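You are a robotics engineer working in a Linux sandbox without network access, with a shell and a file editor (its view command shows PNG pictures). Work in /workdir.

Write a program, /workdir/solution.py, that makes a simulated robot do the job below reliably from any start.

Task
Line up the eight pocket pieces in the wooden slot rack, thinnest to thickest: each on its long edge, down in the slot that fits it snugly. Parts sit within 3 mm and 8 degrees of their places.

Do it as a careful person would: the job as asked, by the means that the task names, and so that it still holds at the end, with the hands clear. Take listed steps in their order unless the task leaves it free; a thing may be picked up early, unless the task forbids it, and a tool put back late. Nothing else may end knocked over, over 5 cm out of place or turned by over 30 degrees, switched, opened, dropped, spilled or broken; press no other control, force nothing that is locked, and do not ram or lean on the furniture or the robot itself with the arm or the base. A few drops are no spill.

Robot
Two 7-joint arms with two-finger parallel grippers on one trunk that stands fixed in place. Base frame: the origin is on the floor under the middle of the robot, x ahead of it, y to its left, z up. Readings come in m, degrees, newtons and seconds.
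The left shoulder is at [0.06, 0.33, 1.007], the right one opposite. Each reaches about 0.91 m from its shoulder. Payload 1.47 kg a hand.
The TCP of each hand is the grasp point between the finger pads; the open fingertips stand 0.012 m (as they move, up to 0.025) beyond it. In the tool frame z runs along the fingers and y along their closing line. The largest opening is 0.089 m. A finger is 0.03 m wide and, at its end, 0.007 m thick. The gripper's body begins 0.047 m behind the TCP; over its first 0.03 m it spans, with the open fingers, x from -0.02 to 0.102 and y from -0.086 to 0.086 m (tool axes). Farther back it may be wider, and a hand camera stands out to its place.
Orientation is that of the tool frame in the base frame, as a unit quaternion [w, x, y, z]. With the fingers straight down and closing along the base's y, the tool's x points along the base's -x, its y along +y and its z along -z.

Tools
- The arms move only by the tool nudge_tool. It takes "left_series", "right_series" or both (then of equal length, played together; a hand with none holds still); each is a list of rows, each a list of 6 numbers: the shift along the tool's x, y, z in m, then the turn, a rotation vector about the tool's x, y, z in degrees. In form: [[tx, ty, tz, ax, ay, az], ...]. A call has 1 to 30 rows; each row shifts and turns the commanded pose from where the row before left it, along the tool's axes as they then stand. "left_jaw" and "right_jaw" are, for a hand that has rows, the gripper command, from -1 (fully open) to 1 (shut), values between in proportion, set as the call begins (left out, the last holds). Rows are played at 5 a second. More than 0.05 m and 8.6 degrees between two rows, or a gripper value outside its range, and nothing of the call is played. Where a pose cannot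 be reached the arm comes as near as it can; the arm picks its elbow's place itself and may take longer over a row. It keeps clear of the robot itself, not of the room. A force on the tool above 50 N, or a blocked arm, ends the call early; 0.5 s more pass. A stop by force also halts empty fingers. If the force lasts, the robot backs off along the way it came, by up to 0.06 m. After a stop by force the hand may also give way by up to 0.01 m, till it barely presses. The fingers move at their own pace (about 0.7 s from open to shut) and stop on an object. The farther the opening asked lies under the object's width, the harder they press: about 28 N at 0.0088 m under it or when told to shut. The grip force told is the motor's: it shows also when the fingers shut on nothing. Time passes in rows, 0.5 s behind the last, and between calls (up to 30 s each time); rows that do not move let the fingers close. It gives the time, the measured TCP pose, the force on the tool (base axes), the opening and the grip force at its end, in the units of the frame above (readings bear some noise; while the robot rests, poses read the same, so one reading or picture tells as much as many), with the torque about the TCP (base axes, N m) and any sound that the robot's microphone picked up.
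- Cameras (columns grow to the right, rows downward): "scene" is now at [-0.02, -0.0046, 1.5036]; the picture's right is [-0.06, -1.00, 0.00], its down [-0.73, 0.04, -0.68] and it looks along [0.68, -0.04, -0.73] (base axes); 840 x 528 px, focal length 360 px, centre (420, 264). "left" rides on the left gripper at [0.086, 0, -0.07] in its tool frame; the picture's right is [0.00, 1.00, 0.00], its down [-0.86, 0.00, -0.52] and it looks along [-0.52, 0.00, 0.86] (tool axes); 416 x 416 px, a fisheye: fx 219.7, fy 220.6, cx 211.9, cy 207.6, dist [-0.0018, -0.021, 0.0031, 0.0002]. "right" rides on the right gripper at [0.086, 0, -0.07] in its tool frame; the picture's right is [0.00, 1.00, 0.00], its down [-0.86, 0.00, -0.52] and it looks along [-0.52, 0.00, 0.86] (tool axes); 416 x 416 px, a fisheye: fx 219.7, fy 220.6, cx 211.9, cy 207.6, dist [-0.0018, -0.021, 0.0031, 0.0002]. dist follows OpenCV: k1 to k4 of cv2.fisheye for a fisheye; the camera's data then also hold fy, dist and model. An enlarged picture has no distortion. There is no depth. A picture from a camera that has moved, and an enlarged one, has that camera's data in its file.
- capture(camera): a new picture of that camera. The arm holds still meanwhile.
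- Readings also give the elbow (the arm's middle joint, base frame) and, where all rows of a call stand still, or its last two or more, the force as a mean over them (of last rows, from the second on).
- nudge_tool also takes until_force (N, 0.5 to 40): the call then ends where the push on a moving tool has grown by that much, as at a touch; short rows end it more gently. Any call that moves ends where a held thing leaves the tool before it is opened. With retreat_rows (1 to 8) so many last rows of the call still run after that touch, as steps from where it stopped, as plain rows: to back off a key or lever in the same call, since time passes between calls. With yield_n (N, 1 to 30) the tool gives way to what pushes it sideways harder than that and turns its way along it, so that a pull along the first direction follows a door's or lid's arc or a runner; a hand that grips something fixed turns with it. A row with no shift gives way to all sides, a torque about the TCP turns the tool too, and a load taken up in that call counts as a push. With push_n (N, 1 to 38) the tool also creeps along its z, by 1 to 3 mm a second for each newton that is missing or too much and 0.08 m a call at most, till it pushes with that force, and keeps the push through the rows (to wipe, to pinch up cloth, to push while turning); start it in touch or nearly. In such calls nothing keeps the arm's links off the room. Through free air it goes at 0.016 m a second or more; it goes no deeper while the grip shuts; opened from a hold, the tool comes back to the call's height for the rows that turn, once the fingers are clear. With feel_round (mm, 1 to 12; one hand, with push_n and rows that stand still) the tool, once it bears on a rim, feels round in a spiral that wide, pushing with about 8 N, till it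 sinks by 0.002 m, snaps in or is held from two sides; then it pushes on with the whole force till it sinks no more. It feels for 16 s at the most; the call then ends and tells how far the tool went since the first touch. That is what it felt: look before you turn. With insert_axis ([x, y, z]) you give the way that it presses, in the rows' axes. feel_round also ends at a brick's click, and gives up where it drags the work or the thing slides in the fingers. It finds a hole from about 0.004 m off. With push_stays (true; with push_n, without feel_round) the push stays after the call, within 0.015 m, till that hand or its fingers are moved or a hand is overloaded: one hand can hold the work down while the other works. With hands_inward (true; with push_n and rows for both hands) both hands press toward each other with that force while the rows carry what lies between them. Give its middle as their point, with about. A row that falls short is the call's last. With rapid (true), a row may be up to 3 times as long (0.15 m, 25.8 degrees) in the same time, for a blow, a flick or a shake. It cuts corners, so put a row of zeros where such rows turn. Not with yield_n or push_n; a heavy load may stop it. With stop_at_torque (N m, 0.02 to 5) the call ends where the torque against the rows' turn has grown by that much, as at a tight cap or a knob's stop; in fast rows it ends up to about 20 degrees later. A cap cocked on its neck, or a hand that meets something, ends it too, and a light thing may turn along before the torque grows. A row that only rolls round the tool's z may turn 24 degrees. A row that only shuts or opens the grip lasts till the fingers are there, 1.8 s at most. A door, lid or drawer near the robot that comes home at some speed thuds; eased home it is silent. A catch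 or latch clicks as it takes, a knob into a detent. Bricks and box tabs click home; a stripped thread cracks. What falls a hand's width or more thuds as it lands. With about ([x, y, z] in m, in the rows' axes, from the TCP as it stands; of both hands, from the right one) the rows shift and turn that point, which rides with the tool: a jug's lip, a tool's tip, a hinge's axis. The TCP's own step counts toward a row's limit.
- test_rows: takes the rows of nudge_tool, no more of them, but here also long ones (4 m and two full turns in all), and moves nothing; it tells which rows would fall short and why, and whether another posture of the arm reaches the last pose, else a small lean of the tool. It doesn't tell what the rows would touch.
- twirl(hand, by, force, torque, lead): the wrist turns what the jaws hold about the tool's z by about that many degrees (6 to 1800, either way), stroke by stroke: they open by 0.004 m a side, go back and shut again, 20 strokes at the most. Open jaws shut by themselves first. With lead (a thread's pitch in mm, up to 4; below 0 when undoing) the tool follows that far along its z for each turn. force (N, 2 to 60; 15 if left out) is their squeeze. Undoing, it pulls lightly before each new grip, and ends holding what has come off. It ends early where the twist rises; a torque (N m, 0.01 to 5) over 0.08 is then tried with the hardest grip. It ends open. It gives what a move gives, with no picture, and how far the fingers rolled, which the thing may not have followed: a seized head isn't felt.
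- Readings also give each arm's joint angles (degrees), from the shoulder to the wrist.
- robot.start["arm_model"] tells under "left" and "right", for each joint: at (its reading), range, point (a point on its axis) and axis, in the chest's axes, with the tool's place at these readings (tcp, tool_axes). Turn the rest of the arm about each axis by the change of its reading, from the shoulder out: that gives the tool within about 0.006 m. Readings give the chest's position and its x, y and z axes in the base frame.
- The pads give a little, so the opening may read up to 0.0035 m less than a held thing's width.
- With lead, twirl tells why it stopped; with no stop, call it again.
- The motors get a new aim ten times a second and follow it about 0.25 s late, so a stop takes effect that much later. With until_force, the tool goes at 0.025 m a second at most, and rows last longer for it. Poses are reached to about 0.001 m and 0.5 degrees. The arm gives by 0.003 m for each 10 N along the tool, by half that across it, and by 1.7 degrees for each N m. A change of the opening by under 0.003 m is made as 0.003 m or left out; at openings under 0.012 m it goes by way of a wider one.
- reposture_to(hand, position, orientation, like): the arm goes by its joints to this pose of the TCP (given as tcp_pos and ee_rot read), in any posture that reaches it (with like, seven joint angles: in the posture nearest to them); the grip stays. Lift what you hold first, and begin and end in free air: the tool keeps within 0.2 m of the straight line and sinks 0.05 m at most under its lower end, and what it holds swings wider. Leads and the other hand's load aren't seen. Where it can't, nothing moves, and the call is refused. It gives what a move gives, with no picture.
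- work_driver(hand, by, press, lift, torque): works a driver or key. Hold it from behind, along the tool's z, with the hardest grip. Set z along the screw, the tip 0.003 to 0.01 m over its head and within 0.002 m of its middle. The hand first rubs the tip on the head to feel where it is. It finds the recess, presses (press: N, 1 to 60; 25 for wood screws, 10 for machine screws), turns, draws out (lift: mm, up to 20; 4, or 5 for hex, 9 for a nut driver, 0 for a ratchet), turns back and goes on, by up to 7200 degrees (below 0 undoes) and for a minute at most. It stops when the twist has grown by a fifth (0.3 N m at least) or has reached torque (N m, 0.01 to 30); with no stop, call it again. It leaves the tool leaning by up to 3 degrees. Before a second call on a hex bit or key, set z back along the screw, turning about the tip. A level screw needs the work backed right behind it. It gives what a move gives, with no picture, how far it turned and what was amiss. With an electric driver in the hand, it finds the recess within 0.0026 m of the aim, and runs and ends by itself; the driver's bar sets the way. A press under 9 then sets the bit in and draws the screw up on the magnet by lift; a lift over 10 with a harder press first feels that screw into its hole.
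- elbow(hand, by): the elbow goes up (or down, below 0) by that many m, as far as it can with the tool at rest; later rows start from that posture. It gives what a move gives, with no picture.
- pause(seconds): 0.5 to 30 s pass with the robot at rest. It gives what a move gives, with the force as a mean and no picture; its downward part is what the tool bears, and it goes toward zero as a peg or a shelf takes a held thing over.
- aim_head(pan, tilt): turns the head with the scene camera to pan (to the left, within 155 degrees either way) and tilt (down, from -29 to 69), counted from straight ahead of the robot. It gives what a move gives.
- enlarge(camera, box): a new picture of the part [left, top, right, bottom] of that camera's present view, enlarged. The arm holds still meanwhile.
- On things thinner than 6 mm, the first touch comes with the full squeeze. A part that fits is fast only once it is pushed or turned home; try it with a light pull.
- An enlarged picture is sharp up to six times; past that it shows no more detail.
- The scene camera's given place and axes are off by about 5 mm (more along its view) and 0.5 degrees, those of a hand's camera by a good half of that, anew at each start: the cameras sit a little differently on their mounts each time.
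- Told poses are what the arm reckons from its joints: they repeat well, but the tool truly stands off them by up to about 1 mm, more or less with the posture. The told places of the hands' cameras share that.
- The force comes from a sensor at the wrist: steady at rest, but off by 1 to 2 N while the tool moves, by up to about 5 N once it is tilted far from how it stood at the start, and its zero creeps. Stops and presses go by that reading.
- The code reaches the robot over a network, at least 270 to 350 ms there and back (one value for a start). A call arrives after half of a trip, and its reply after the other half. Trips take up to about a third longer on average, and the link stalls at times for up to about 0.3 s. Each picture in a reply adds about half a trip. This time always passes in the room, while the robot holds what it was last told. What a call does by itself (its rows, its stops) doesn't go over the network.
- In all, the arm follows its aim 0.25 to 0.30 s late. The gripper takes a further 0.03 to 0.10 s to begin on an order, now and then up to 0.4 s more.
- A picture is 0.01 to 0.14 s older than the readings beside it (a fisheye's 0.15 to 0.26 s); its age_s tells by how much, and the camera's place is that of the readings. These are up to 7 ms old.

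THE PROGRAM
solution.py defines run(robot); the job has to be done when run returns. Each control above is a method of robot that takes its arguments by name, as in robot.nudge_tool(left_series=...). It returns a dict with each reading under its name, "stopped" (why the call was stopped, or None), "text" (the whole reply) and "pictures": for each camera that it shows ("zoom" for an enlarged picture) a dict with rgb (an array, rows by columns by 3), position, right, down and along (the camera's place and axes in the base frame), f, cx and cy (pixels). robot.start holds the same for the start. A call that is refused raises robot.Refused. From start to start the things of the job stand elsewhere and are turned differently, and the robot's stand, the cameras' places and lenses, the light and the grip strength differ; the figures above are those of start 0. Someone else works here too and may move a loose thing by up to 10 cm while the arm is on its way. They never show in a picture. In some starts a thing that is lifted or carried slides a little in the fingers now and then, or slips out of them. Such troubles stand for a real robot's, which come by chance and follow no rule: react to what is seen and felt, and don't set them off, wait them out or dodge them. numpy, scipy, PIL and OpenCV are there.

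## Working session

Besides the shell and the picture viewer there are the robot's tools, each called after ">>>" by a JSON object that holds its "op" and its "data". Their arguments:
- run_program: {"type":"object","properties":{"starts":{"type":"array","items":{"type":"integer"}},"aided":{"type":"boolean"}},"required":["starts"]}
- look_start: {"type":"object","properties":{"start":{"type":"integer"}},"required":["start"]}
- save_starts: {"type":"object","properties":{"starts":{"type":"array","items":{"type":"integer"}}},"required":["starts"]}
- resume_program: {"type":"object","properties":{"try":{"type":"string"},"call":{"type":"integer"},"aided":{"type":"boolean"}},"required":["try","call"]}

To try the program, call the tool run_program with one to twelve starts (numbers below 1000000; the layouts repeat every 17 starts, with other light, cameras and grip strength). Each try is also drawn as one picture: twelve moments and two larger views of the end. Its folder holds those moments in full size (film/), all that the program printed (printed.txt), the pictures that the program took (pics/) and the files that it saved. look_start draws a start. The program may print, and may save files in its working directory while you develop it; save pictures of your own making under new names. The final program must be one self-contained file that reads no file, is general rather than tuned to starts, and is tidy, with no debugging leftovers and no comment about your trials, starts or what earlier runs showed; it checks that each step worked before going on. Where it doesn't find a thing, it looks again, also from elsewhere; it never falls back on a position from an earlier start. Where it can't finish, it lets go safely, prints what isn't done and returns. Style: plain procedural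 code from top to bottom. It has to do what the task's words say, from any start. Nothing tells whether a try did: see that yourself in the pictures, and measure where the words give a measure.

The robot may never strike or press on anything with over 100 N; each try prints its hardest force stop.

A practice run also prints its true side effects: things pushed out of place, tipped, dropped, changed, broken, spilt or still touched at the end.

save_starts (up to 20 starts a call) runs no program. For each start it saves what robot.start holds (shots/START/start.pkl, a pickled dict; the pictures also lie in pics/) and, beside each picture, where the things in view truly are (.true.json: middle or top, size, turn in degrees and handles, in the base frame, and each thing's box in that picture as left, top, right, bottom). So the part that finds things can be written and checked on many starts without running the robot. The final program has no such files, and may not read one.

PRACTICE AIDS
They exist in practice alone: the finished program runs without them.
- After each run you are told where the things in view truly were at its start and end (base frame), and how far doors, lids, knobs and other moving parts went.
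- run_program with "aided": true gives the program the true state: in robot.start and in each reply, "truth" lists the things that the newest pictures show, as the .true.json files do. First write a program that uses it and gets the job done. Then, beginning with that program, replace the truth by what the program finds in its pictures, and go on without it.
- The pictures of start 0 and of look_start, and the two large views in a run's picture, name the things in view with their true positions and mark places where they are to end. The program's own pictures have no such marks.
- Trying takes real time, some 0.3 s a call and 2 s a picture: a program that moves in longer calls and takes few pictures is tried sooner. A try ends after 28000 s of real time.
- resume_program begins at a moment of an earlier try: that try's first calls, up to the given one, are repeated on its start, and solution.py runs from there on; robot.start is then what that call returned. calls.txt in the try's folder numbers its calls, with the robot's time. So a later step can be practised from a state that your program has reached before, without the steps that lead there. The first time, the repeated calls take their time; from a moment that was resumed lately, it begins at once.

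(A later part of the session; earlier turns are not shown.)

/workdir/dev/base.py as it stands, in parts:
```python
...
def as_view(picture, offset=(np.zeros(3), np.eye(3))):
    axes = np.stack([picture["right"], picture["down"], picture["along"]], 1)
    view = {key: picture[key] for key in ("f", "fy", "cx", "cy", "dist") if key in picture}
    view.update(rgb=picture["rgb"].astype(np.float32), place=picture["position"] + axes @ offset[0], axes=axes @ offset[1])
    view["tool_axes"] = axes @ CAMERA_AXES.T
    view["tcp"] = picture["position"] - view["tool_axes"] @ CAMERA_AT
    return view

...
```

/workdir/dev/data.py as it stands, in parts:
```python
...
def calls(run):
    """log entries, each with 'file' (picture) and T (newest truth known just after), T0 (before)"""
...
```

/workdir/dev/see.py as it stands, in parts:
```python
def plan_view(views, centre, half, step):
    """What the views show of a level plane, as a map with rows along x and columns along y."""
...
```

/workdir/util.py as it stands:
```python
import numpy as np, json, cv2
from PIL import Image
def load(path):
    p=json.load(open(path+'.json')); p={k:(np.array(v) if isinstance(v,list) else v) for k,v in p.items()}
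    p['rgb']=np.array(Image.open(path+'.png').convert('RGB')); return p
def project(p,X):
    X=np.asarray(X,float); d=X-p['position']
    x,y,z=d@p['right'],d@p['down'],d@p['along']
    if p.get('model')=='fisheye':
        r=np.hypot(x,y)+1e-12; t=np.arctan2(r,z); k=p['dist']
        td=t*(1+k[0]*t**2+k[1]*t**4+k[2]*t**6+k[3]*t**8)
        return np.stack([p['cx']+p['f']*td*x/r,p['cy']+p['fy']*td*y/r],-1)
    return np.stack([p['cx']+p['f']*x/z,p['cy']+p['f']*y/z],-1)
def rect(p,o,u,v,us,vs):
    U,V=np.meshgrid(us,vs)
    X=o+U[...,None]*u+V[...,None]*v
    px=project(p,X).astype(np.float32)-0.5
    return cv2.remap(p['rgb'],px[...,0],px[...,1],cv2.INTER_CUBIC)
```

```bash
cd /workdir && cat dev/see.py && cat dev/tail.py && cat dev/data.py
```

```text
def plan_view(views, centre, half, step):
    """What the views show of a level plane, as a map with rows along x and columns along y."""
    xs, ys = (c + np.arange(-h, h + step / 2, step) for c, h in zip(centre, half))
    grid = np.stack([*np.meshgrid(xs, ys, indexing="ij"), np.full((len(xs), len(ys)), centre[2])], -1)
    colours, seen = np.zeros(grid.shape, np.float32), np.zeros(grid.shape[:2], bool)
    for view in views:
        more, inside = sample(view, grid)
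        colours[inside & ~seen] = more[inside & ~seen]
        seen |= inside
    return grid, colours, seen

def find_rack(views, centre, half):
    step = 0.002
    grid, colours, seen = plan_view(views, np.r_[centre[:2], RACK_Z], half, step)
    usual = cv2.medianBlur(colours.astype(np.uint8), 31)
    odd = np.minimum(np.linalg.norm(np.log((colours + 10) / (usual + 10.0)), axis=2) / 0.6, 1).astype(np.float32)
    odd[~seen] = 0.4
    offsets = np.stack(np.meshgrid(*[np.arange(-88, 89) * step] * 2, indexing="ij"), -1)
    best = (-1, None)
    for heading in np.r_[40:141:2, 220:321:2]:
        axes = level_axes(heading)
        x, y = np.moveaxis(offsets @ axes[:2, :2], -1, 0)
        beside = (np.abs(x[..., None] - SLOT_AT) - THICK / 2).min(-1)
        slots = (beside < 0) & (np.abs(y) < 0.029)
        walls = (x > -0.160) & (x < 0.160) & (np.abs(y) < 0.037) & ((beside > 0.002) | (np.abs(y) > 0.032))
        score = cv2.filter2D(odd, -1, slots / slots.sum() - walls / walls.sum())
        at = np.unravel_index(score.argmax(), score.shape)
        if score[at] > best[0]:
            best = score[at], (grid[at], axes)
    return best

ROUNDING = np.array([7, 11, 8, 12, 10, 5, 12, 4]) / 1000
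COLOURS = np.array([[150, 147, 145], [205, 206, 208], [150, 28, 30], [22, 22, 25], [210, 100, 35], [35, 72, 150],
                    [205, 175, 45], [85, 42, 150]])
GROUND_COLOURS = np.array([[180, 140, 110], [175, 135, 80], [72, 80, 92], [42, 46, 54], [70, 48, 28]])

def corners(piece):
    """Points round a piece about its middle: x along it, y through it, z up when it stands on its long edge."""
    arc, radius = np.radians([0, 22, 45, 68, 90]), ROUNDING[piece]
    quarter = np.stack([LENGTH / 2 - radius + radius * np.cos(arc), np.full(5, THICK[piece] / 2 - 0.0002),
                        HEIGHT[piece] / 2 - radius + radius * np.sin(arc)], 1)
    return np.concatenate([quarter * [x, y, z] for x in (-1, 1) for y in (-1, 1) for z in (-1, 1)])

def tint(colours):
    red, green, blue = np.moveaxis(np.log(np.asarray(colours, np.float32) + 20), -1, 0)
    return np.stack([(red - green) / 0.12, (blue - green) / 0.12, (red + green + blue) / 3 / 0.35], -1)

def likeness(colours, piece):
    seen = tint(colours)
    own = np.linalg.norm(seen - tint(COLOURS[piece]), axis=-1)
    rivals = [COLOURS[k] for k in range(8) if k != piece and k + piece != 1] + list(GROUND_COLOURS)
    other = np.min([np.linalg.norm(seen - tint(rival), axis=-1) for rival in rivals], 0)
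    return 1 / (1 + np.exp(np.clip(2 * (own - other), -20, 20)))

def match_piece(view, piece, centre, half, step, floors):
    """The best match of the piece's outline near a point, for each floor it may rest on, standing and lying."""
    eye, matches = view["place"], []
    def at_height(points, height):
        return eye + (points - eye) * (height - eye[2]) / (points[..., 2:] - eye[2])
    middle = at_height(centre, floors[0] + 0.012)
    grid, colours, seen = plan_view([view], middle, [half + 0.04] * 2, step / 3)
    logs = cv2.GaussianBlur(np.log(colours + 10), (0, 0), 0.7)
    dx, dy = (cv2.Sobel(logs, -1, *order, scale=1 / 8) for order in ((0, 1), (1, 0)))
    xx, yy, xy = (dx * dx).sum(2), (dy * dy).sum(2), (dx * dy).sum(2)
    maps = [likeness(colours, piece), 2 * (xx - yy) / (xx + yy + EK), 4 * xy / (xx + yy + EK)]
    maps, grid = [cv2.blur((layer * seen).astype(np.float32), (3, 3))[1::3, 1::3] for layer in maps], grid[1::3, 1::3]
    offsets = np.stack(np.meshgrid(*[np.arange(-int(0.054 / step), int(0.054 / step) + 1) * step] * 2, indexing="ij"), -1)
    for floor in floors:
        for roll, tall in ((0, HEIGHT[piece]), (90, THICK[piece])):
            best = (-9, None)
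            for heading in range(0, 180, 6):
                axes = level_axes(heading) @ turn([np.radians(roll), 0, 0])
                shadow = at_height(at_height(middle, floor + tall / 2) + corners(piece) @ axes.T, middle[2]) - middle
                ring = cv2.convexHull(shadow[:, :2].astype(np.float32))[:, 0]
                sides = np.roll(ring, -1, 0) - ring
                normals = sides[:, ::-1] * [1, -1] / (np.linalg.norm(sides, axis=1, keepdims=True) + 1e-9)
                depths = offsets @ normals.T - (ring * normals).sum(1)
                out, facing = depths.max(-1), normals[depths.argmax(-1)]
                inner, outer, rim = (out < 0) & (out > -0.005), (out > 0.001) & (out < 0.006), np.abs(out) < step
                kernels = [inner / inner.sum() - outer / outer.sum(), rim * (2 * facing[..., 0] ** 2 - 1) / rim.sum(),
                           rim * 2 * facing.prod(-1) / rim.sum()]
                score = sum(cv2.filter2D(layer, -1, kernel) for layer, kernel in zip(maps, kernels))
                score[np.abs(grid - middle).max(-1) > half] = -9
                peak = np.unravel_index(score.argmax(), score.shape)
                if score[peak] > best[0]:
                    best = score[peak], (at_height(grid[peak], floor + tall / 2), axes)
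            matches.append(best)
    return sorted(matches, key=lambda match: -match[0])

def outline(view, points):
    """Evenly spread points on the outline that a convex thing shows, with its outward normals in the picture."""
    pixels = project(view, points)
    ring = cv2.convexHull(pixels.astype(np.float32), returnPoints=False)[:, 0]
    ring = np.r_[ring, ring[0]]
    sides = np.diff(pixels[ring], axis=0)
    run = np.r_[0, np.cumsum(np.linalg.norm(sides, axis=1))]
    stops = (np.arange(80) + 0.5) / 80 * run[-1]
    side = np.searchsorted(run, stops) - 1
    share = ((stops - run[side]) / np.diff(run)[side])[:, None]
    normals = sides[side, ::-1] * [1, -1] / np.diff(run)[side, None]
    return (1 - share) * points[ring[side]] + share * points[ring[side + 1]], normals

def across_outline(view, points, steps):
    """Colours on lines across the outline of a thing, at these distances in mm outward."""
    rim, normals = outline(view, points)
    per_mm = view["f"] / np.linalg.norm(points.mean(0) - view["place"]) / 1000
    lines = steps[:, None, None] * normals[:, None, None] + np.linspace(-0.8, 0.8, 5)[:, None] * (normals[:, ::-1] * [1, -1])[:, None, None]
    pixels = (project(view, rim)[:, None, None] + per_mm * lines - 0.5).astype(np.float32).reshape(len(rim), -1, 2)
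    colours = cv2.remap(view["rgb"], pixels[..., 0], pixels[..., 1], cv2.INTER_LINEAR, borderMode=cv2.BORDER_REPLICATE)
    return rim, normals / per_mm, colours.reshape(len(rim), -1, 5, 3).mean(2)

EK = 0.02
def adjust(misses, trust, x, stiffness, scale):
    """Least squares that outliers do not sway, with springs that draw the unknowns toward zero."""
    slopes = np.stack([(misses(x + 0.01 * unit) - misses(x)) / 0.01 for unit in np.eye(len(x))], 1)
    for _ in range(8):
        errors = misses(x)
        weighted = slopes.T * trust / (1 + (errors / scale) ** 2)
        x = x - np.linalg.solve(weighted @ slopes + np.diag(stiffness ** 2), weighted @ errors + stiffness ** 2 * x)
    return x

def fit_piece(views, piece, pose):
    """Fit the piece's outline to the edges in the views; gives its pose, the share that fits and its colour score."""
    def posed(x):
        return pose[0] + x[:3] / 1000, turn(UP * np.radians(x[5])) @ pose[1] @ turn([np.radians(x[3]), 0, 0] + np.radians(x[4]) * np.cross(UP @ pose[1], [1, 0, 0]))
    x = np.zeros(6)
    for reach in (5, 3, 2, 1.5):
        centre, axes = posed(x)
        steps, edges = np.arange(-reach, reach + 0.05, 0.1), []
        for view in views:
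            rim, normals, colours = across_outline(view, centre + corners(piece) @ axes.T, steps)
            slope = 10 * np.linalg.norm(gaussian_filter1d(np.log(colours + 10), 2.5, axis=1, order=1), axis=2)
            peak = (np.minimum(slope, 1 + slope / 10) * np.exp(-0.5 * (steps / reach) ** 2)).argmax(1)
            edges.append((view, (rim - centre) @ axes, normals, (project(view, rim) * normals).sum(1) + steps[peak], slope[np.arange(len(rim)), peak]))
        trust = np.minimum(np.concatenate([edge[4] for edge in edges]) / 0.6, 1) ** 2
        def misses(x):
            centre, axes = posed(x)
            return np.concatenate([(project(view, centre + rim @ axes.T) * normals).sum(1) - found for view, rim, normals, found, _ in edges])
        x = adjust(misses, trust, x, np.array([0.02, 0.02, 0.5, 0.15, 0.7, 0.02]), 0.4 * reach)
    good = trust * (np.abs(misses(x)) < 0.8)
    ends = np.concatenate([np.abs(edge[1][:, 0]) > LENGTH / 2 - 0.006 for edge in edges])
    centre, axes = posed(x)
    like = likeness(across_outline(views[-1], centre + corners(piece) @ axes.T, np.array([-3, -1.5, 1.5, 3]))[2], piece).mean(0)
    return (centre, axes), (good[ends].mean() + good[~ends].mean()) / 2, like @ [0.5, 0.5, -0.5, -0.5]

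def sightings(views, piece):
    """The places in the scene views that look most like the piece, best first."""
    grid, colours, seen = plan_view(views, np.array([0.63, 0, 0.78]), (0.22, 0.6), 0.002)
    like = (likeness(colours, piece) * seen).astype(np.float32)
    blobs = cv2.GaussianBlur(like, (0, 0), 4) - 0.7 * cv2.GaussianBlur(like, (0, 0), 14)
    found = []
    for _ in range(NB):
        spot = grid[np.unravel_index(blobs.argmax(), blobs.shape)]
        blobs[np.linalg.norm(grid - spot, axis=-1) < 0.035] = -1
        view = min(views, key=lambda view: np.linalg.norm(project(view, spot) - np.array(view["rgb"].shape[1::-1]) / 2))
        found.append(match_piece(view, piece, spot, 0.024, 0.002, [BOARD_Z])[0] + (len(found),))
    return sorted(found, key=lambda match: -match[0])
NB = 8

import pickle as _pk
np.set_printoptions(precision=2, suppress=True, linewidth=250)
_LOG, _TXT = [], open("notes.txt", "w")
def note(*a):
    print(f"[{len(_LOG)}]", *a, file=_TXT, flush=True)
class _Proxy:
    def __init__(s, r): s.r, s.start, s.Refused = r, r.start, r.Refused
    def __getattr__(s, n):
        f = getattr(s.r, n)
        def call(**k):
            out = f(**k)
            _LOG.append(dict(call=n, args=k, out={a: b for a, b in out.items() if a not in ("pictures", "arm_model")}, pics=list(out.get("pictures", {}))))
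            extra = [l for l in out["text"].split("\n") if not l.startswith(("left_", "right_", "chest", "head", "clock", "taken", "stopped in row")) and "allow a turn" not in l and "f, cx" not in l]
            if extra and n != "test_rows": note("   TEXT", n, extra)
            return out
        return call
_run = run
def run(robot):
    try: _run(_Proxy(robot))
    finally: _pk.dump(_LOG, open("log.pkl", "wb"))
import sys,pickle,glob,json,numpy as np
sys.path[:0]=['/workdir','/workdir/dev']
from util import load
NAMES = ["bottle opener", "key finder", "keyring light", "pocket loupe", "pocket compass","pill case", "pocket tape measure", "pocket level"]
def calls(run):
    """log entries, each with 'file' (picture) and T (newest truth known just after), T0 (before)"""
    L=pickle.load(open(run+'/log.pkl','rb'))
    files=[f[:-4] for f in sorted(glob.glob(run+'/pics/*.png')) if not f.split('/')[-1].startswith('000')]
    k=0;T={}
    for n,l in enumerate(L):
        l['n']=n+1
        if l['call'] in('capture','enlarge') and k<len(files): l['file']=files[k]; k+=1
        for t in l['out'].get('truth',[]): T={**T,t['name']:t}
        l['T']=T
    return L
def offsets(run):
    import re
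    from scipy.spatial.transform import Rotation
    out={}
    for line in open(run+'/notes.txt'):
        m=re.search(r'calib (\w+) \(array\(\[(.*?)\]',line)
        if m:
            x=np.array([float(v) for v in m.group(2).split(',')]); out[m.group(1)]=(x[:3]/1000,Rotation.from_rotvec(np.radians(x[3:])).as_matrix())
    return out
def kinds(run):
    """labelled hand pictures of the old aided runs"""
    L=calls(run); out=[]
    for k,l in enumerate(L):
        if l['call']=='enlarge' and l['args']['camera']!='scene':
            h=l['args']['camera']; p=L[k-1]; o=p['out']
            if p['call']!='nudge_tool': continue
            g=o[h+'_finger_gap']; T=L[min(k+1,len(L)-1)]['T']; tcp=np.array(o[h+'_tcp_pos'])
            near=min(range(8),key=lambda i:np.linalg.norm(np.array(T[NAMES[i]]['centre'])[:2]-tcp[:2]) if NAMES[i] in T else 9)
            if abs(g-0.06)<0.002: kind='pre'
            elif o[h+'_grip_force']>8: kind='held' if len(p['args'][h+'_series'])==1 else 'hover'
            else: kind='post'
            out.append(dict(run=run,kind=kind,hand=h,i=near,file=l['file'],T=T,n=k+1,gap=g))
    return out
def dropped():
    out=[]
    for r in sorted(glob.glob('/workdir/runs/009_*')):
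        L=calls(r); P=[l for l in L if l['call']=='enlarge' and l['args']['camera']!='scene'][2:]
        for l,i in zip(P,[1,3,4,7,0,2,5,6]):
            out.append(dict(run=r,kind='drop',hand=l['args']['camera'],i=i,file=l['file'],T=L[l['n']]['T'],n=l['n']))
    return out
def true_pose(t):
    from scipy.spatial.transform import Rotation as R
    return np.array(t['centre']), R.from_euler('z',t['yaw']+90,degrees=True).as_matrix()@R.from_euler('x',90*(abs(t['tilt']-90)<45),degrees=True).as_matrix()
```

```bash
cd /workdir && cat dev/aided.py && cat dev/exp2.py && cat dev/exp3.py
```

```text
def truth(job):
    for t in job["now"].get("truth", []): job["T"][t["name"]] = t
    return job["T"]
def true_rack(job):
    t = truth(job)["slot rack"]; R = level_axes(t["yaw"])
    return np.array(t["centre"]) + [0, 0, 0.015] + R[:, 1] * 0.0075, R
def refresh(job):
    job["robot"].capture(camera="scene"); job["now"] = job["robot"].pause(seconds=0.5); truth(job)
def run(robot):
    job = dict(robot=robot, now=robot.start, T={}, offset={h: (np.zeros(3), np.eye(3)) for h in SIDE},
               lens={h: as_view(robot.start["pictures"][h]) for h in SIDE})
    truth(job)
    for hand in SIDE: reposture(job, hand, *park_pose(hand))
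    robot.aim_head(pan=0, tilt=48)
    sc = as_view(robot.capture(camera="scene")["pictures"]["scene"])
    for y0, y1 in ((-0.05, 0.6), (-0.6, 0.05)):
        px = project(sc, np.array([[x, y, 0.77] for x in (0.45, 0.85) for y in (y0, y1)]))
        robot.enlarge(camera="scene", box=[int(v) for v in np.r_[px.min(0), px.max(0)]]); job["now"] = robot.pause(seconds=0.5); truth(job)
    rack = true_rack(job); filled = []
    for hand, sg in SIDE.items():
        s, A = slot_pose(rack, 3 if True else 0)
        R = tool_axes(A, 20); reposture(job, hand, rack[0] + [-0.07, 0.08 * sg, 0.13], R)
        note("calib", hand, calibrate(job, hand))
        rack = true_rack(job)
        rack, q, x = fit_rack(hand_look(job, hand), rack, [k for k in range(8) if k not in filled]); note("rack wide", q, x)
        mine = [i for i in range(8) if (job["T"][NAMES[i]]["centre"][1] > rack[0][1] + 0.2 * sg) == (sg > 0) and i not in filled]
        mine.sort(key=lambda i: sg * slot_pose(rack, i)[0][1])
        for i in mine:
            s, A = slot_pose(rack, i)
            leans = [L for L in (0, 10, 20, 30, 40) if stretch(hand, *hold_pose(s + [0, 0, 0.04], A, L)) < (0.60 if L < 40 else 0.64)]
            if not leans: note("unreachable", i); continue
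            for k in range(2):
                t = truth(job)[NAMES[i]]; B = level_axes((t["yaw"] + 180) % 180 - 90); foot = np.array([*t["centre"][:2], t["foot_top_z"][0]])
                lean = [L for L in leans if stretch(hand, *hold_pose(foot, B, L)) < 0.60 or L == leans[-1]][0]
                p, R = hold_pose(foot, B, lean); here = tool_pose(job, hand)
                move(job, hand, [(np.r_[here[0][:2], max(here[0][2], p[2] + 0.06)], here[1]), (p + [0, 0, 0.06], R)], gap=0.06)
                if k == 0: hand_look(job, hand, foot + np.array([[a, b, 0.015] for a in (-0.05, 0.05) for b in (-0.05, 0.05)])); job["now"] = robot.pause(seconds=0.5)
            note("piece", i, "lean", lean, t)
            move(job, hand, [(p + [0, 0, 0.02], R), (p, R)], step=0.015, gap=THICK[i] + 0.024)
            g = grip(job, hand, 0)
            near = np.array([[a, b, 0.02] for a in (-0.045, 0.045) for b in (-0.03, 0.03)])
            hand_look(job, hand, foot + near)
            hp, hR = hold_pose(s + [0, 0, 0.036] - A[:, 0] * 0.03, A, lean)
            move(job, hand, [(np.r_[p[:2], hp[2]], R), (hp, hR)], step=0.03)
            done = False
            for attempt in range(3):
                if job["now"][hand + "_finger_gap"] < THICK[i] - 0.003: note("DROPPED", i); break
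                view = hand_look(job, hand, s + np.array([[a, b, 0.0] for a in (-0.08, 0.045) for b in (-0.05, 0.05)]) @ A.T)
                job["now"] = robot.pause(seconds=0.5)
                here, hereR = view["tcp"], view["tool_axes"]
                boxes = [(here + hereR @ [0, 0, -0.03], hereR, np.array([0.02, THICK[i] / 2 + 0.014, 0.057])),
                         (s + [0, 0, 0.036 + HEIGHT[i] / 2] - A[:, 0] * 0.03, A, np.array([0.034, THICK[i] / 2 + 0.003, HEIGHT[i] / 2 + 0.003]))]
                boxes += [(slot_pose(rack, k)[0], A, np.array([0.031, THICK[k] / 2 + 0.002, HEIGHT[k] - 0.010])) for k in filled]
                tr = true_rack(job)
                if np.linalg.norm(tr[0] - rack[0]) > 0.008:
                    note("RACK MOVED"); rack = tr; s, A = slot_pose(rack, i)
                    hp, hR = hold_pose(s + [0, 0, 0.036] - A[:, 0] * 0.03, A, lean); move(job, hand, [(hp, hR)]); continue
                rack, q, x = fit_rack(view, rack, [k for k in range(8) if k not in filled], boxes, firm=0.2); note("rack", q, x)
                s, A = slot_pose(rack, i)
                mp, mR = hold_pose(s + A[:, 2] * 0.004, A, lean)
                move(job, hand, [(mp + A[:, 2] * 0.02, mR), (mp, mR)], step=0.015)
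                for k in range(3):
                    here, hereR = tool_pose(job, hand)
                    e = A.T @ (here + TIP * hereR[:, 2] - mp - TIP * mR[:, 2]) * 1000; er = np.degrees(A.T @ Rotation.from_matrix(hereR @ mR.T).as_rotvec()); note("mouth", e, er)
                    if abs(e[1]) + 0.5 * abs(er[2]) < 0.35 or k == 2: break
                    mp = mp - A[:, 2] * 0.001; move(job, hand, [(mp, mR)])
                bp, _ = hold_pose(s - A[:, 2] * SLOT_DEPTH, A, lean)
                free = move(job, hand, [(bp - A[:, 2] * 0.004, mR)], step=0.003, until_force=6)
                here, hereR = tool_pose(job, hand); e = A.T @ (here - bp) * 1000
                note("INSERT", i, "free" if free else "stop", e, job["now"][hand + "_contact_force"], job["now"][hand + "_finger_gap"])
                if e[2] < 5:
                    grip(job, hand, THICK[i] + 0.012); done = True
                    move(job, hand, [(here + [0, 0, 0.06], hereR)], step=0.02)
                    hand_look(job, hand, s + np.array([[a, b, 0.0] for a in (-0.05, 0.05) for b in (-0.05, 0.05)]) @ A.T)
                    filled.append(i); break
                move(job, hand, [(here + [0, 0, 0.02], hereR), (hp, hR)], step=0.02)
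            if not done:
                note("FAILED", i); hand_look(job, hand); grip(job, hand, 0.06); refresh(job)
        here, hereR = tool_pose(job, hand); move(job, hand, [(here + [0, 0, 0.1], hereR), park_pose(hand)], gap=OPENING)
    px = project(sc, rack[0] + np.array([[x, y, 0.0] for x in (-0.12, 0.12) for y in (-0.22, 0.22)]))
    robot.enlarge(camera="scene", box=[int(v) for v in np.r_[px.min(0), px.max(0)]]); robot.pause(seconds=0.5)
    print("filled", sorted(filled))

def truth(job):
    for t in job["now"].get("truth", []): job["T"][t["name"]] = t
    return job["T"]
def true_rack(job):
    t = truth(job)["slot rack"]; R = level_axes(t["yaw"])
    return np.array(t["centre"]) + [0, 0, 0.015] + R[:, 1] * 0.0075, R
def scene_views(job):
    views = []
    for y in (0.0, 0.36, -0.36):
        spot = np.array([0.62, y, RACK_Z]); lens = job["lens"]["scene"]
        middle = project(lens, spot); half = np.array([1, 528 / 840]) * lens["f"] * 0.27 / ((spot - lens["place"]) @ lens["axes"][:, 2])
        views.append(as_view(job["robot"].enlarge(camera="scene", box=[int(v) for v in np.r_[middle - half, middle + half]])["pictures"]["zoom"]))
        job["now"] = job["robot"].pause(seconds=0.5); truth(job)
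    return views
def run(robot):
    job = dict(robot=robot, now=robot.start, T={}, aim={}, offset={h: (np.zeros(3), np.eye(3)) for h in SIDE},
               lens={h: as_view(robot.start["pictures"][h]) for h in SIDE})
    truth(job); rng = np.random.default_rng(int(robot.start["left_tcp_pos"][0] * 1e4))
    for hand in SIDE: reposture(job, hand, *park_pose(hand))
    robot.aim_head(pan=0, tilt=48); job["lens"]["scene"] = as_view(robot.capture(camera="scene")["pictures"]["scene"])
    scene_views(job); rack = true_rack(job)
    for hand, sg in SIDE.items():
        s, A = slot_pose(rack, 3)
        R = tool_axes(A, 20); reposture(job, hand, rack[0] + [-0.07, 0.08 * sg, 0.13], R)
        note("calib", hand, calibrate(job, hand))
        for i in ([1, 3, 4, 7] if sg > 0 else [0, 2, 5, 6]):
            t = truth(job)[NAMES[i]]; B = level_axes((t["yaw"] + 180) % 180 - 90); foot = np.array([*t["centre"][:2], t["foot_top_z"][0]])
            lean = [L for L in (0, 10, 20, 30, 40) if stretch(hand, *hold_pose(foot, B, L)) < 0.59 or L == 40][0]
            p, R = hold_pose(foot, B, lean)
            move(job, hand, [(p + [0, 0, 0.08], R)], gap=0.06)
            if np.linalg.norm(np.array(truth(job)[NAMES[i]]["centre"]) - t["centre"]) > 0.003: continue
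            move(job, hand, [(p + [0, 0, 0.02], R), (p, R)], step=0.015, gap=THICK[i] + 0.024)
            grip(job, hand, 0)
            goal = np.array([rack[0][0] + rng.uniform(-0.03, 0.03), rack[0][1] + sg * rng.uniform(-0.02, 0.1), p[2] + 0.058])
            up = np.r_[p[:2], goal[2]]; k = rng.uniform(0.0, 1.0)
            R2 = turn(rng.normal(size=3) * [0.15, 0, 0.3]) @ R
            move(job, hand, [(up, R), (up + k * (goal - up), R2)], step=0.03)
            move(job, hand, [(up + k * (goal - up) + [0, -sg * 0.04, 0], R2)], step=0.03, gap=0.05)
            move(job, hand, [(job["aim"][hand][0] + [0, 0, 0.04], R2)])
        move(job, hand, [park_pose(hand)], gap=OPENING)
    note("survey"); scene_views(job)
    for hand, sg in SIDE.items():
        for i in ([1, 3, 4, 7] if sg > 0 else [0, 2, 5, 6]):
            t = truth(job)[NAMES[i]]; c = np.array(t["centre"]); note("piece", i, t)
            if c[2] < 0.7: continue
            foot = c + np.r_[rng.normal(size=2) * 0.006, 0]; foot[2] = 0.768
            B = level_axes(np.degrees(np.arctan2(foot[1] - 0.33 * sg, foot[0] - 0.06)))
            p, R = hold_pose(foot + [0, 0, 0.08], B, 25)
            move(job, hand, [(p, R)], gap=OPENING)
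            hand_look(job, hand, foot + np.array([[a, b, 0.015] for a in (-0.07, 0.07) for b in (-0.07, 0.07)]) @ B.T); job["now"] = robot.pause(seconds=0.5)
        move(job, hand, [park_pose(hand)], gap=OPENING)

def run(robot):
    job = dict(robot=robot, now=robot.start, T={}, aim={}, offset={h: (np.zeros(3), np.eye(3)) for h in SIDE},
               lens={h: as_view(robot.start["pictures"][h]) for h in SIDE})
    for hand in SIDE: reposture(job, hand, *park_pose(hand))
    robot.aim_head(pan=0, tilt=45); sc = as_view(robot.capture(camera="scene")["pictures"]["scene"])
    d = sc["axes"][:, 2]; p = sc["place"] + 0.72 * d + [0, -0.1, 0]
    z = np.array([0, -1.0, 0])
    for x in (-sc["axes"][:, 1], -d):
        x = x - z * (x @ z); x /= np.linalg.norm(x)
        R = np.stack([x, np.cross(z, x), z], 1)
        move(job, "left", [(p, R)], gap=0.058)
        px = project(sc, p + np.array([[a, 0, b] for a in (-0.13, 0.13) for b in (-0.33, 0.04)]) @ np.stack([-sc["axes"][:, 1], d, z]))
        robot.enlarge(camera="scene", box=[int(v) for v in np.r_[px.min(0), px.max(0)]]); job["now"] = robot.pause(seconds=0.5)
```

```bash
cd /workdir && cat dev/exp1.py && cat dev/t6.py && cat dev/t7.py && cat dev/t4.py && cat util.py mont.py && ls runs && ls shots | head -30
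```

```text
def truth(job):
    for t in job["now"].get("truth", []): job["T"][t["name"]] = t
    return job["T"]
def true_rack(job):
    t = truth(job)["slot rack"]; R = level_axes(t["yaw"])
    return np.array(t["centre"]) + [0, 0, 0.015] + R[:, 1] * 0.0075, R
def run(robot):
    job = dict(robot=robot, now=robot.start, T={}, aim={}, offset={h: (np.zeros(3), np.eye(3)) for h in SIDE},
               lens={h: as_view(robot.start["pictures"][h]) for h in SIDE})
    truth(job)
    for hand in SIDE: reposture(job, hand, *park_pose(hand))
    robot.aim_head(pan=0, tilt=48); robot.capture(camera="scene"); job["now"] = robot.pause(seconds=0.5)
    rack = true_rack(job); hand, sg, i, lean = "left", 1, 3, 0
    s, A = slot_pose(rack, 3)
    R = tool_axes(A, 20); reposture(job, hand, rack[0] + [-0.07, 0.08 * sg, 0.13], R)
    note("calib", hand, calibrate(job, hand))
    rack, q, x = fit_rack(hand_look(job, hand), rack, range(8)); note("rack wide", q, x)
    t = truth(job)[NAMES[i]]; B = level_axes((t["yaw"] + 180) % 180 - 90); foot = np.array([*t["centre"][:2], t["foot_top_z"][0]])
    p, R = hold_pose(foot, B, lean)
    move(job, hand, [(p + [0, 0, 0.06], R)], gap=0.06)
    move(job, hand, [(p + [0, 0, 0.02], R), (p, R)], step=0.015, gap=THICK[i] + 0.024)
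    grip(job, hand, 0)
    s, A = slot_pose(rack, i)
    hp, hR = hold_pose(s + [0, 0, 0.036] - A[:, 0] * 0.03, A, lean)
    move(job, hand, [(np.r_[p[:2], hp[2]], R), (hp, hR)], step=0.03)
    def look(foot):
        view = hand_look(job, hand, s + np.array([[a, b, 0.0] for a in (-0.06, 0.045) for b in (-0.055, 0.055)]) @ A.T)
        here, hereR = view["tcp"], view["tool_axes"]
        boxes = [(here + hereR @ [0, 0, -0.03], hereR, np.array([0.02, THICK[i] / 2 + 0.014, 0.057])),
                 (foot + [0, 0, HEIGHT[i] / 2], A, np.array([0.034, THICK[i] / 2 + 0.003, HEIGHT[i] / 2 + 0.003]))]
        return view, fit_rack(view, rack, range(8), boxes, firm=0.2)
    view, (rack, q, x) = look(s + [0, 0, 0.036] - A[:, 0] * 0.03); note("rack", q, x)
    s, A = slot_pose(rack, i)
    trials = [(0, d) for d in (-1.5, -1.2, -0.9, -0.6, -0.3, 0, 0.3, 0.6, 0.9, 1.2, 1.5)] + [(d, 0) for d in (-4, -3, -2, -1, 1, 2, 3, 4)]
    for dx, dy in trials:
        f = s + A @ [dx / 1000, dy / 1000, 0.004]
        mp, mR = hold_pose(f, A, lean)
        move(job, hand, [(mp + A[:, 2] * 0.015, mR), (mp, mR)], step=0.015)
        view, (r2, q, x) = look(f); s2, A2 = slot_pose(r2, i)
        m0, _ = hold_pose(s2, A2, lean)
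        ev = A2.T @ (view["tcp"] + TIP * view["tool_axes"][:, 2] - m0 - TIP * _[:, 2]) * 1000
        er = np.degrees(A2.T @ Rotation.from_matrix(view["tool_axes"] @ _.T).as_rotvec())
        free = move(job, hand, [(mp - A[:, 2] * 0.022, mR)], step=0.003, until_force=6)
        here, hereR = tool_pose(job, hand); e = A.T @ (here - hold_pose(s - A[:, 2] * SLOT_DEPTH, A, lean)[0]) * 1000
        note("try", dx, dy, "seen", ev, er, q, x[:3], "INSERT", free, e, job["now"][hand + "_contact_force"], job["now"][hand + "_moment"])
        if e[2] > 4:
            job["now"] = robot.nudge_tool(left_series=[[0] * 6], push_n=10, feel_round=4, insert_axis=[float(v) for v in mR.T @ -A[:, 2]])
            here, hereR = tool_pose(job, hand); e = A.T @ (here - hold_pose(s - A[:, 2] * SLOT_DEPTH, A, lean)[0]) * 1000
            note("   FEEL", e, job["now"]["stopped"], job["now"][hand + "_contact_force"], job["now"]["clock"], truth(job)[NAMES[i]]["tilt"], truth(job)["slot rack"]["centre"])
            job["aim"][hand] = (here, hereR)
        move(job, hand, [(job["aim"][hand][0] + A[:, 2] * 0.02, job["aim"][hand][1])], step=0.01)
from t4 import *
part=int(sys.argv[1])
for r in sorted(glob.glob('/workdir/runs/009_*')):
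    L=calls(r); P=[l for l in L if l['call']=='enlarge' and l['args']['camera']=='scene'][3*part:3*part+3]
    T=L[P[-1]['n']]['T']; vs=[as_view(load(l['file'])) for l in P]; t0=time.time(); out=[]
    for i in range(8):
        c=np.array(T[NAMES[i]]['centre']); S=sightings(vs,i)
        d=[np.linalg.norm((project(vs[0],m[1][0])-project(vs[0],c)))/1.5 for m in S]; k=int(np.argmin(d))
        out.append('%d:%.2f/%.2f%s'%(S[k][2],S[k][0],max(m[0] for m,e in zip(S,d) if e>35),'' if k==0 and d[k]<22 else '!!(%d)'%d[k]))
    print(r[-2:],*out,'%.0fs'%(time.time()-t0),flush=True)
from t4 import *
rows=[]
for r,part in (('34',0),('38',0),('34',1)):
    L=calls('/workdir/runs/009_start'+r); P=[l for l in L if l['call']=='enlarge' and l['args']['camera']=='scene'][3*part:3*part+3]
    vs=[as_view(load(l['file'])) for l in P]
    grid, colours, seen = plan_view(vs, np.array([0.63, 0, 0.78]), (0.22, 0.6), 0.0013)
    a=colours[::-1,::-1].astype(np.uint8); b=(np.stack([likeness(colours,k) for k in (0,1,3)],-1)[::-1,::-1]*255).astype(np.uint8)
    rows.append(np.hstack([a,b]))
Image.fromarray(np.vstack(rows)).save('/workdir/pics/m.png')
import sys,time; sys.path[:0]=['/workdir/dev']
from data import *
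exec(open('/workdir/dev/base.py').read()); exec(open('/workdir/dev/see.py').read())
from PIL import Image
from mont import mont
np.set_printoptions(precision=1,suppress=True,linewidth=200)
def draw(v,i,pose,im=None,col=(0,255,0)):
    im=v['rgb'].astype(np.uint8).copy() if im is None else im
    px=project(v,pose[0]+corners(i)@pose[1].T)-0.5
    cv2.polylines(im,[(cv2.convexHull(px.astype(np.float32))*16).astype(np.int32)],True,col,1,cv2.LINE_AA,4); return im
if __name__=='__main__':
  ims=[];tags=[]; t0=time.time()
  for e in sorted(dropped(),key=lambda e:(e['run'],e['i'])):
    i=e['i']; t=e['T'][NAMES[i]]; v=as_view(load(e['file']),offsets(e['run'])[e['hand']]); c=np.array(t['centre'])
    s,pose=match_piece(v,i,c+[.01,-.01,0],0.04,0.001,(0.764,0.79))
    ims.append(draw(v,i,pose)); tags.append('%.2f %s t%d'%(s,(pose[0]-c)*1000,t['tilt']))
  print(time.time()-t0); mont(ims,'/workdir/pics/m.png',8,220,tags)
import numpy as np, json, cv2
from PIL import Image
def load(path):
    p=json.load(open(path+'.json')); p={k:(np.array(v) if isinstance(v,list) else v) for k,v in p.items()}
    p['rgb']=np.array(Image.open(path+'.png').convert('RGB')); return p
def project(p,X):
    X=np.asarray(X,float); d=X-p['position']
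    x,y,z=d@p['right'],d@p['down'],d@p['along']
    if p.get('model')=='fisheye':
        r=np.hypot(x,y)+1e-12; t=np.arctan2(r,z); k=p['dist']
        td=t*(1+k[0]*t**2+k[1]*t**4+k[2]*t**6+k[3]*t**8)
        return np.stack([p['cx']+p['f']*td*x/r,p['cy']+p['fy']*td*y/r],-1)
    return np.stack([p['cx']+p['f']*x/z,p['cy']+p['f']*y/z],-1)
def rect(p,o,u,v,us,vs):
    U,V=np.meshgrid(us,vs)
    X=o+U[...,None]*u+V[...,None]*v
    px=project(p,X).astype(np.float32)-0.5
    return cv2.remap(p['rgb'],px[...,0],px[...,1],cv2.INTER_CUBIC)
import sys,pickle
from PIL import Image,ImageDraw
def mont(ims,out,cols=4,size=416,tags=None):
    rows=(len(ims)+cols-1)//cols
    W=Image.new('RGB',(cols*size,rows*size))
    for i,im in enumerate(ims):
        im=Image.fromarray(im) if not isinstance(im,Image.Image) else im
        k=size/max(im.size); im=im.resize((int(im.size[0]*k),int(im.size[1]*k)),Image.LANCZOS)
        if tags: ImageDraw.Draw(im).text((4,4),str(tags[i]),fill=(255,255,0))
        W.paste(im,((i%cols)*size,(i//cols)*size))
    W.save(out)
002_start1
003_start0
004_start12
005_start12
005_start29
006_start1
006_start12
007_start0
007_start13
007_start15
007_start2
007_start21
007_start23
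007_start29
007_start3
007_start33
007_start5
007_start7
007_start8
008_start2
009_start34
009_start35
009_start36
009_start37
009_start38
009_start39
009_start42
009_start45
010_start34
0
1
10
11
12
13
14
15
16
2
3
4
5
6
7
8
9
```

View /workdir/start0/pics/000_scene.png

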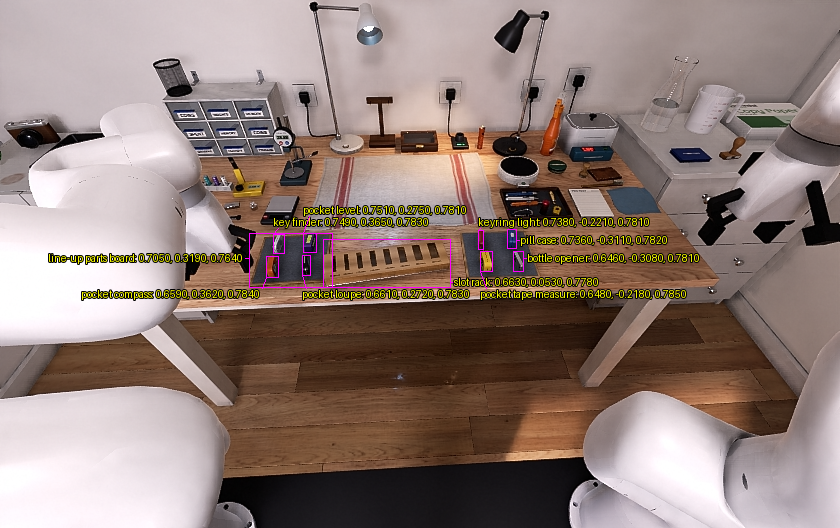

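```bash
cd /workdir/dev && cat > t8.py <<'EOF'
from t4 import *
rows=[]
for r in sorted(glob.glob('/workdir/runs/009_*')):
    L=calls(r); P=[l for l in L if l['call']=='enlarge' and l['args']['camera']=='scene'][0:3]
    vs=[as_view(load(l['file'])) for l in P]
    grid, colours, seen = plan_view(vs, np.array([0.63, 0, 0.768]), (0.22, 0.6), 0.0015)
    rows.append(colours[::-1,::-1].astype(np.uint8))
Image.fromarray(np.vstack([np.hstack(rows[k:k+2]) for k in range(0,8,2)])).save('/workdir/pics/m.png')
T=L[P[-1]['n']]['T']
for k,t in T.items(): print(t)
EOF
python t8.py
```

```text
{'name': 'slot rack', 'centre': [0.591, -0.063, 0.775], 'size': [0.335, 0.096, 0.03], 'yaw': 94.0, 'tilt': 0, 'foot_top_z': [0.76, 0.79]}
{'name': 'bottle opener', 'centre': [0.561, -0.407, 0.781], 'size': [0.008, 0.058, 0.026], 'yaw': -76.0, 'tilt': 0, 'foot_top_z': [0.768, 0.794]}
{'name': 'key finder', 'centre': [0.659, 0.329, 0.783], 'size': [0.01, 0.058, 0.03], 'yaw': -92.0, 'tilt': 0, 'foot_top_z': [0.768, 0.798]}
{'name': 'keyring light', 'centre': [0.641, -0.308, 0.781], 'size': [0.012, 0.058, 0.027], 'yaw': 88.0, 'tilt': 0, 'foot_top_z': [0.768, 0.795]}
{'name': 'pocket loupe', 'centre': [0.575, 0.234, 0.783], 'size': [0.014, 0.058, 0.03], 'yaw': -76.0, 'tilt': 0, 'foot_top_z': [0.768, 0.798]}
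{'name': 'pocket compass', 'centre': [0.569, 0.324, 0.784], 'size': [0.016, 0.058, 0.033], 'yaw': 98.0, 'tilt': 0, 'foot_top_z': [0.768, 0.801]}
{'name': 'pill case', 'centre': [0.651, -0.398, 0.782], 'size': [0.018, 0.058, 0.029], 'yaw': -93.0, 'tilt': 0, 'foot_top_z': [0.768, 0.797]}
{'name': 'pocket tape measure', 'centre': [0.552, -0.318, 0.785], 'size': [0.02, 0.058, 0.034], 'yaw': -81.0, 'tilt': 0, 'foot_top_z': [0.768, 0.802]}
{'name': 'pocket level', 'centre': [0.665, 0.24, 0.781], 'size': [0.022, 0.058, 0.027], 'yaw': -90.0, 'tilt': 0, 'foot_top_z': [0.768, 0.795]}
{'name': 'line-up parts board', 'centre': [0.601, -0.358, 0.764], 'size': [0.2, 0.19, 0.008], 'yaw': -84.0, 'tilt': 0, 'foot_top_z': [0.76, 0.768]}
{'name': 'capsule cap', 'centre': [0.77, -0.497, 0.802], 'size': [0.023, 0.023, 0.014], 'yaw': -90.0, 'tilt': 0, 'foot_top_z': [0.795, 0.808]}
```

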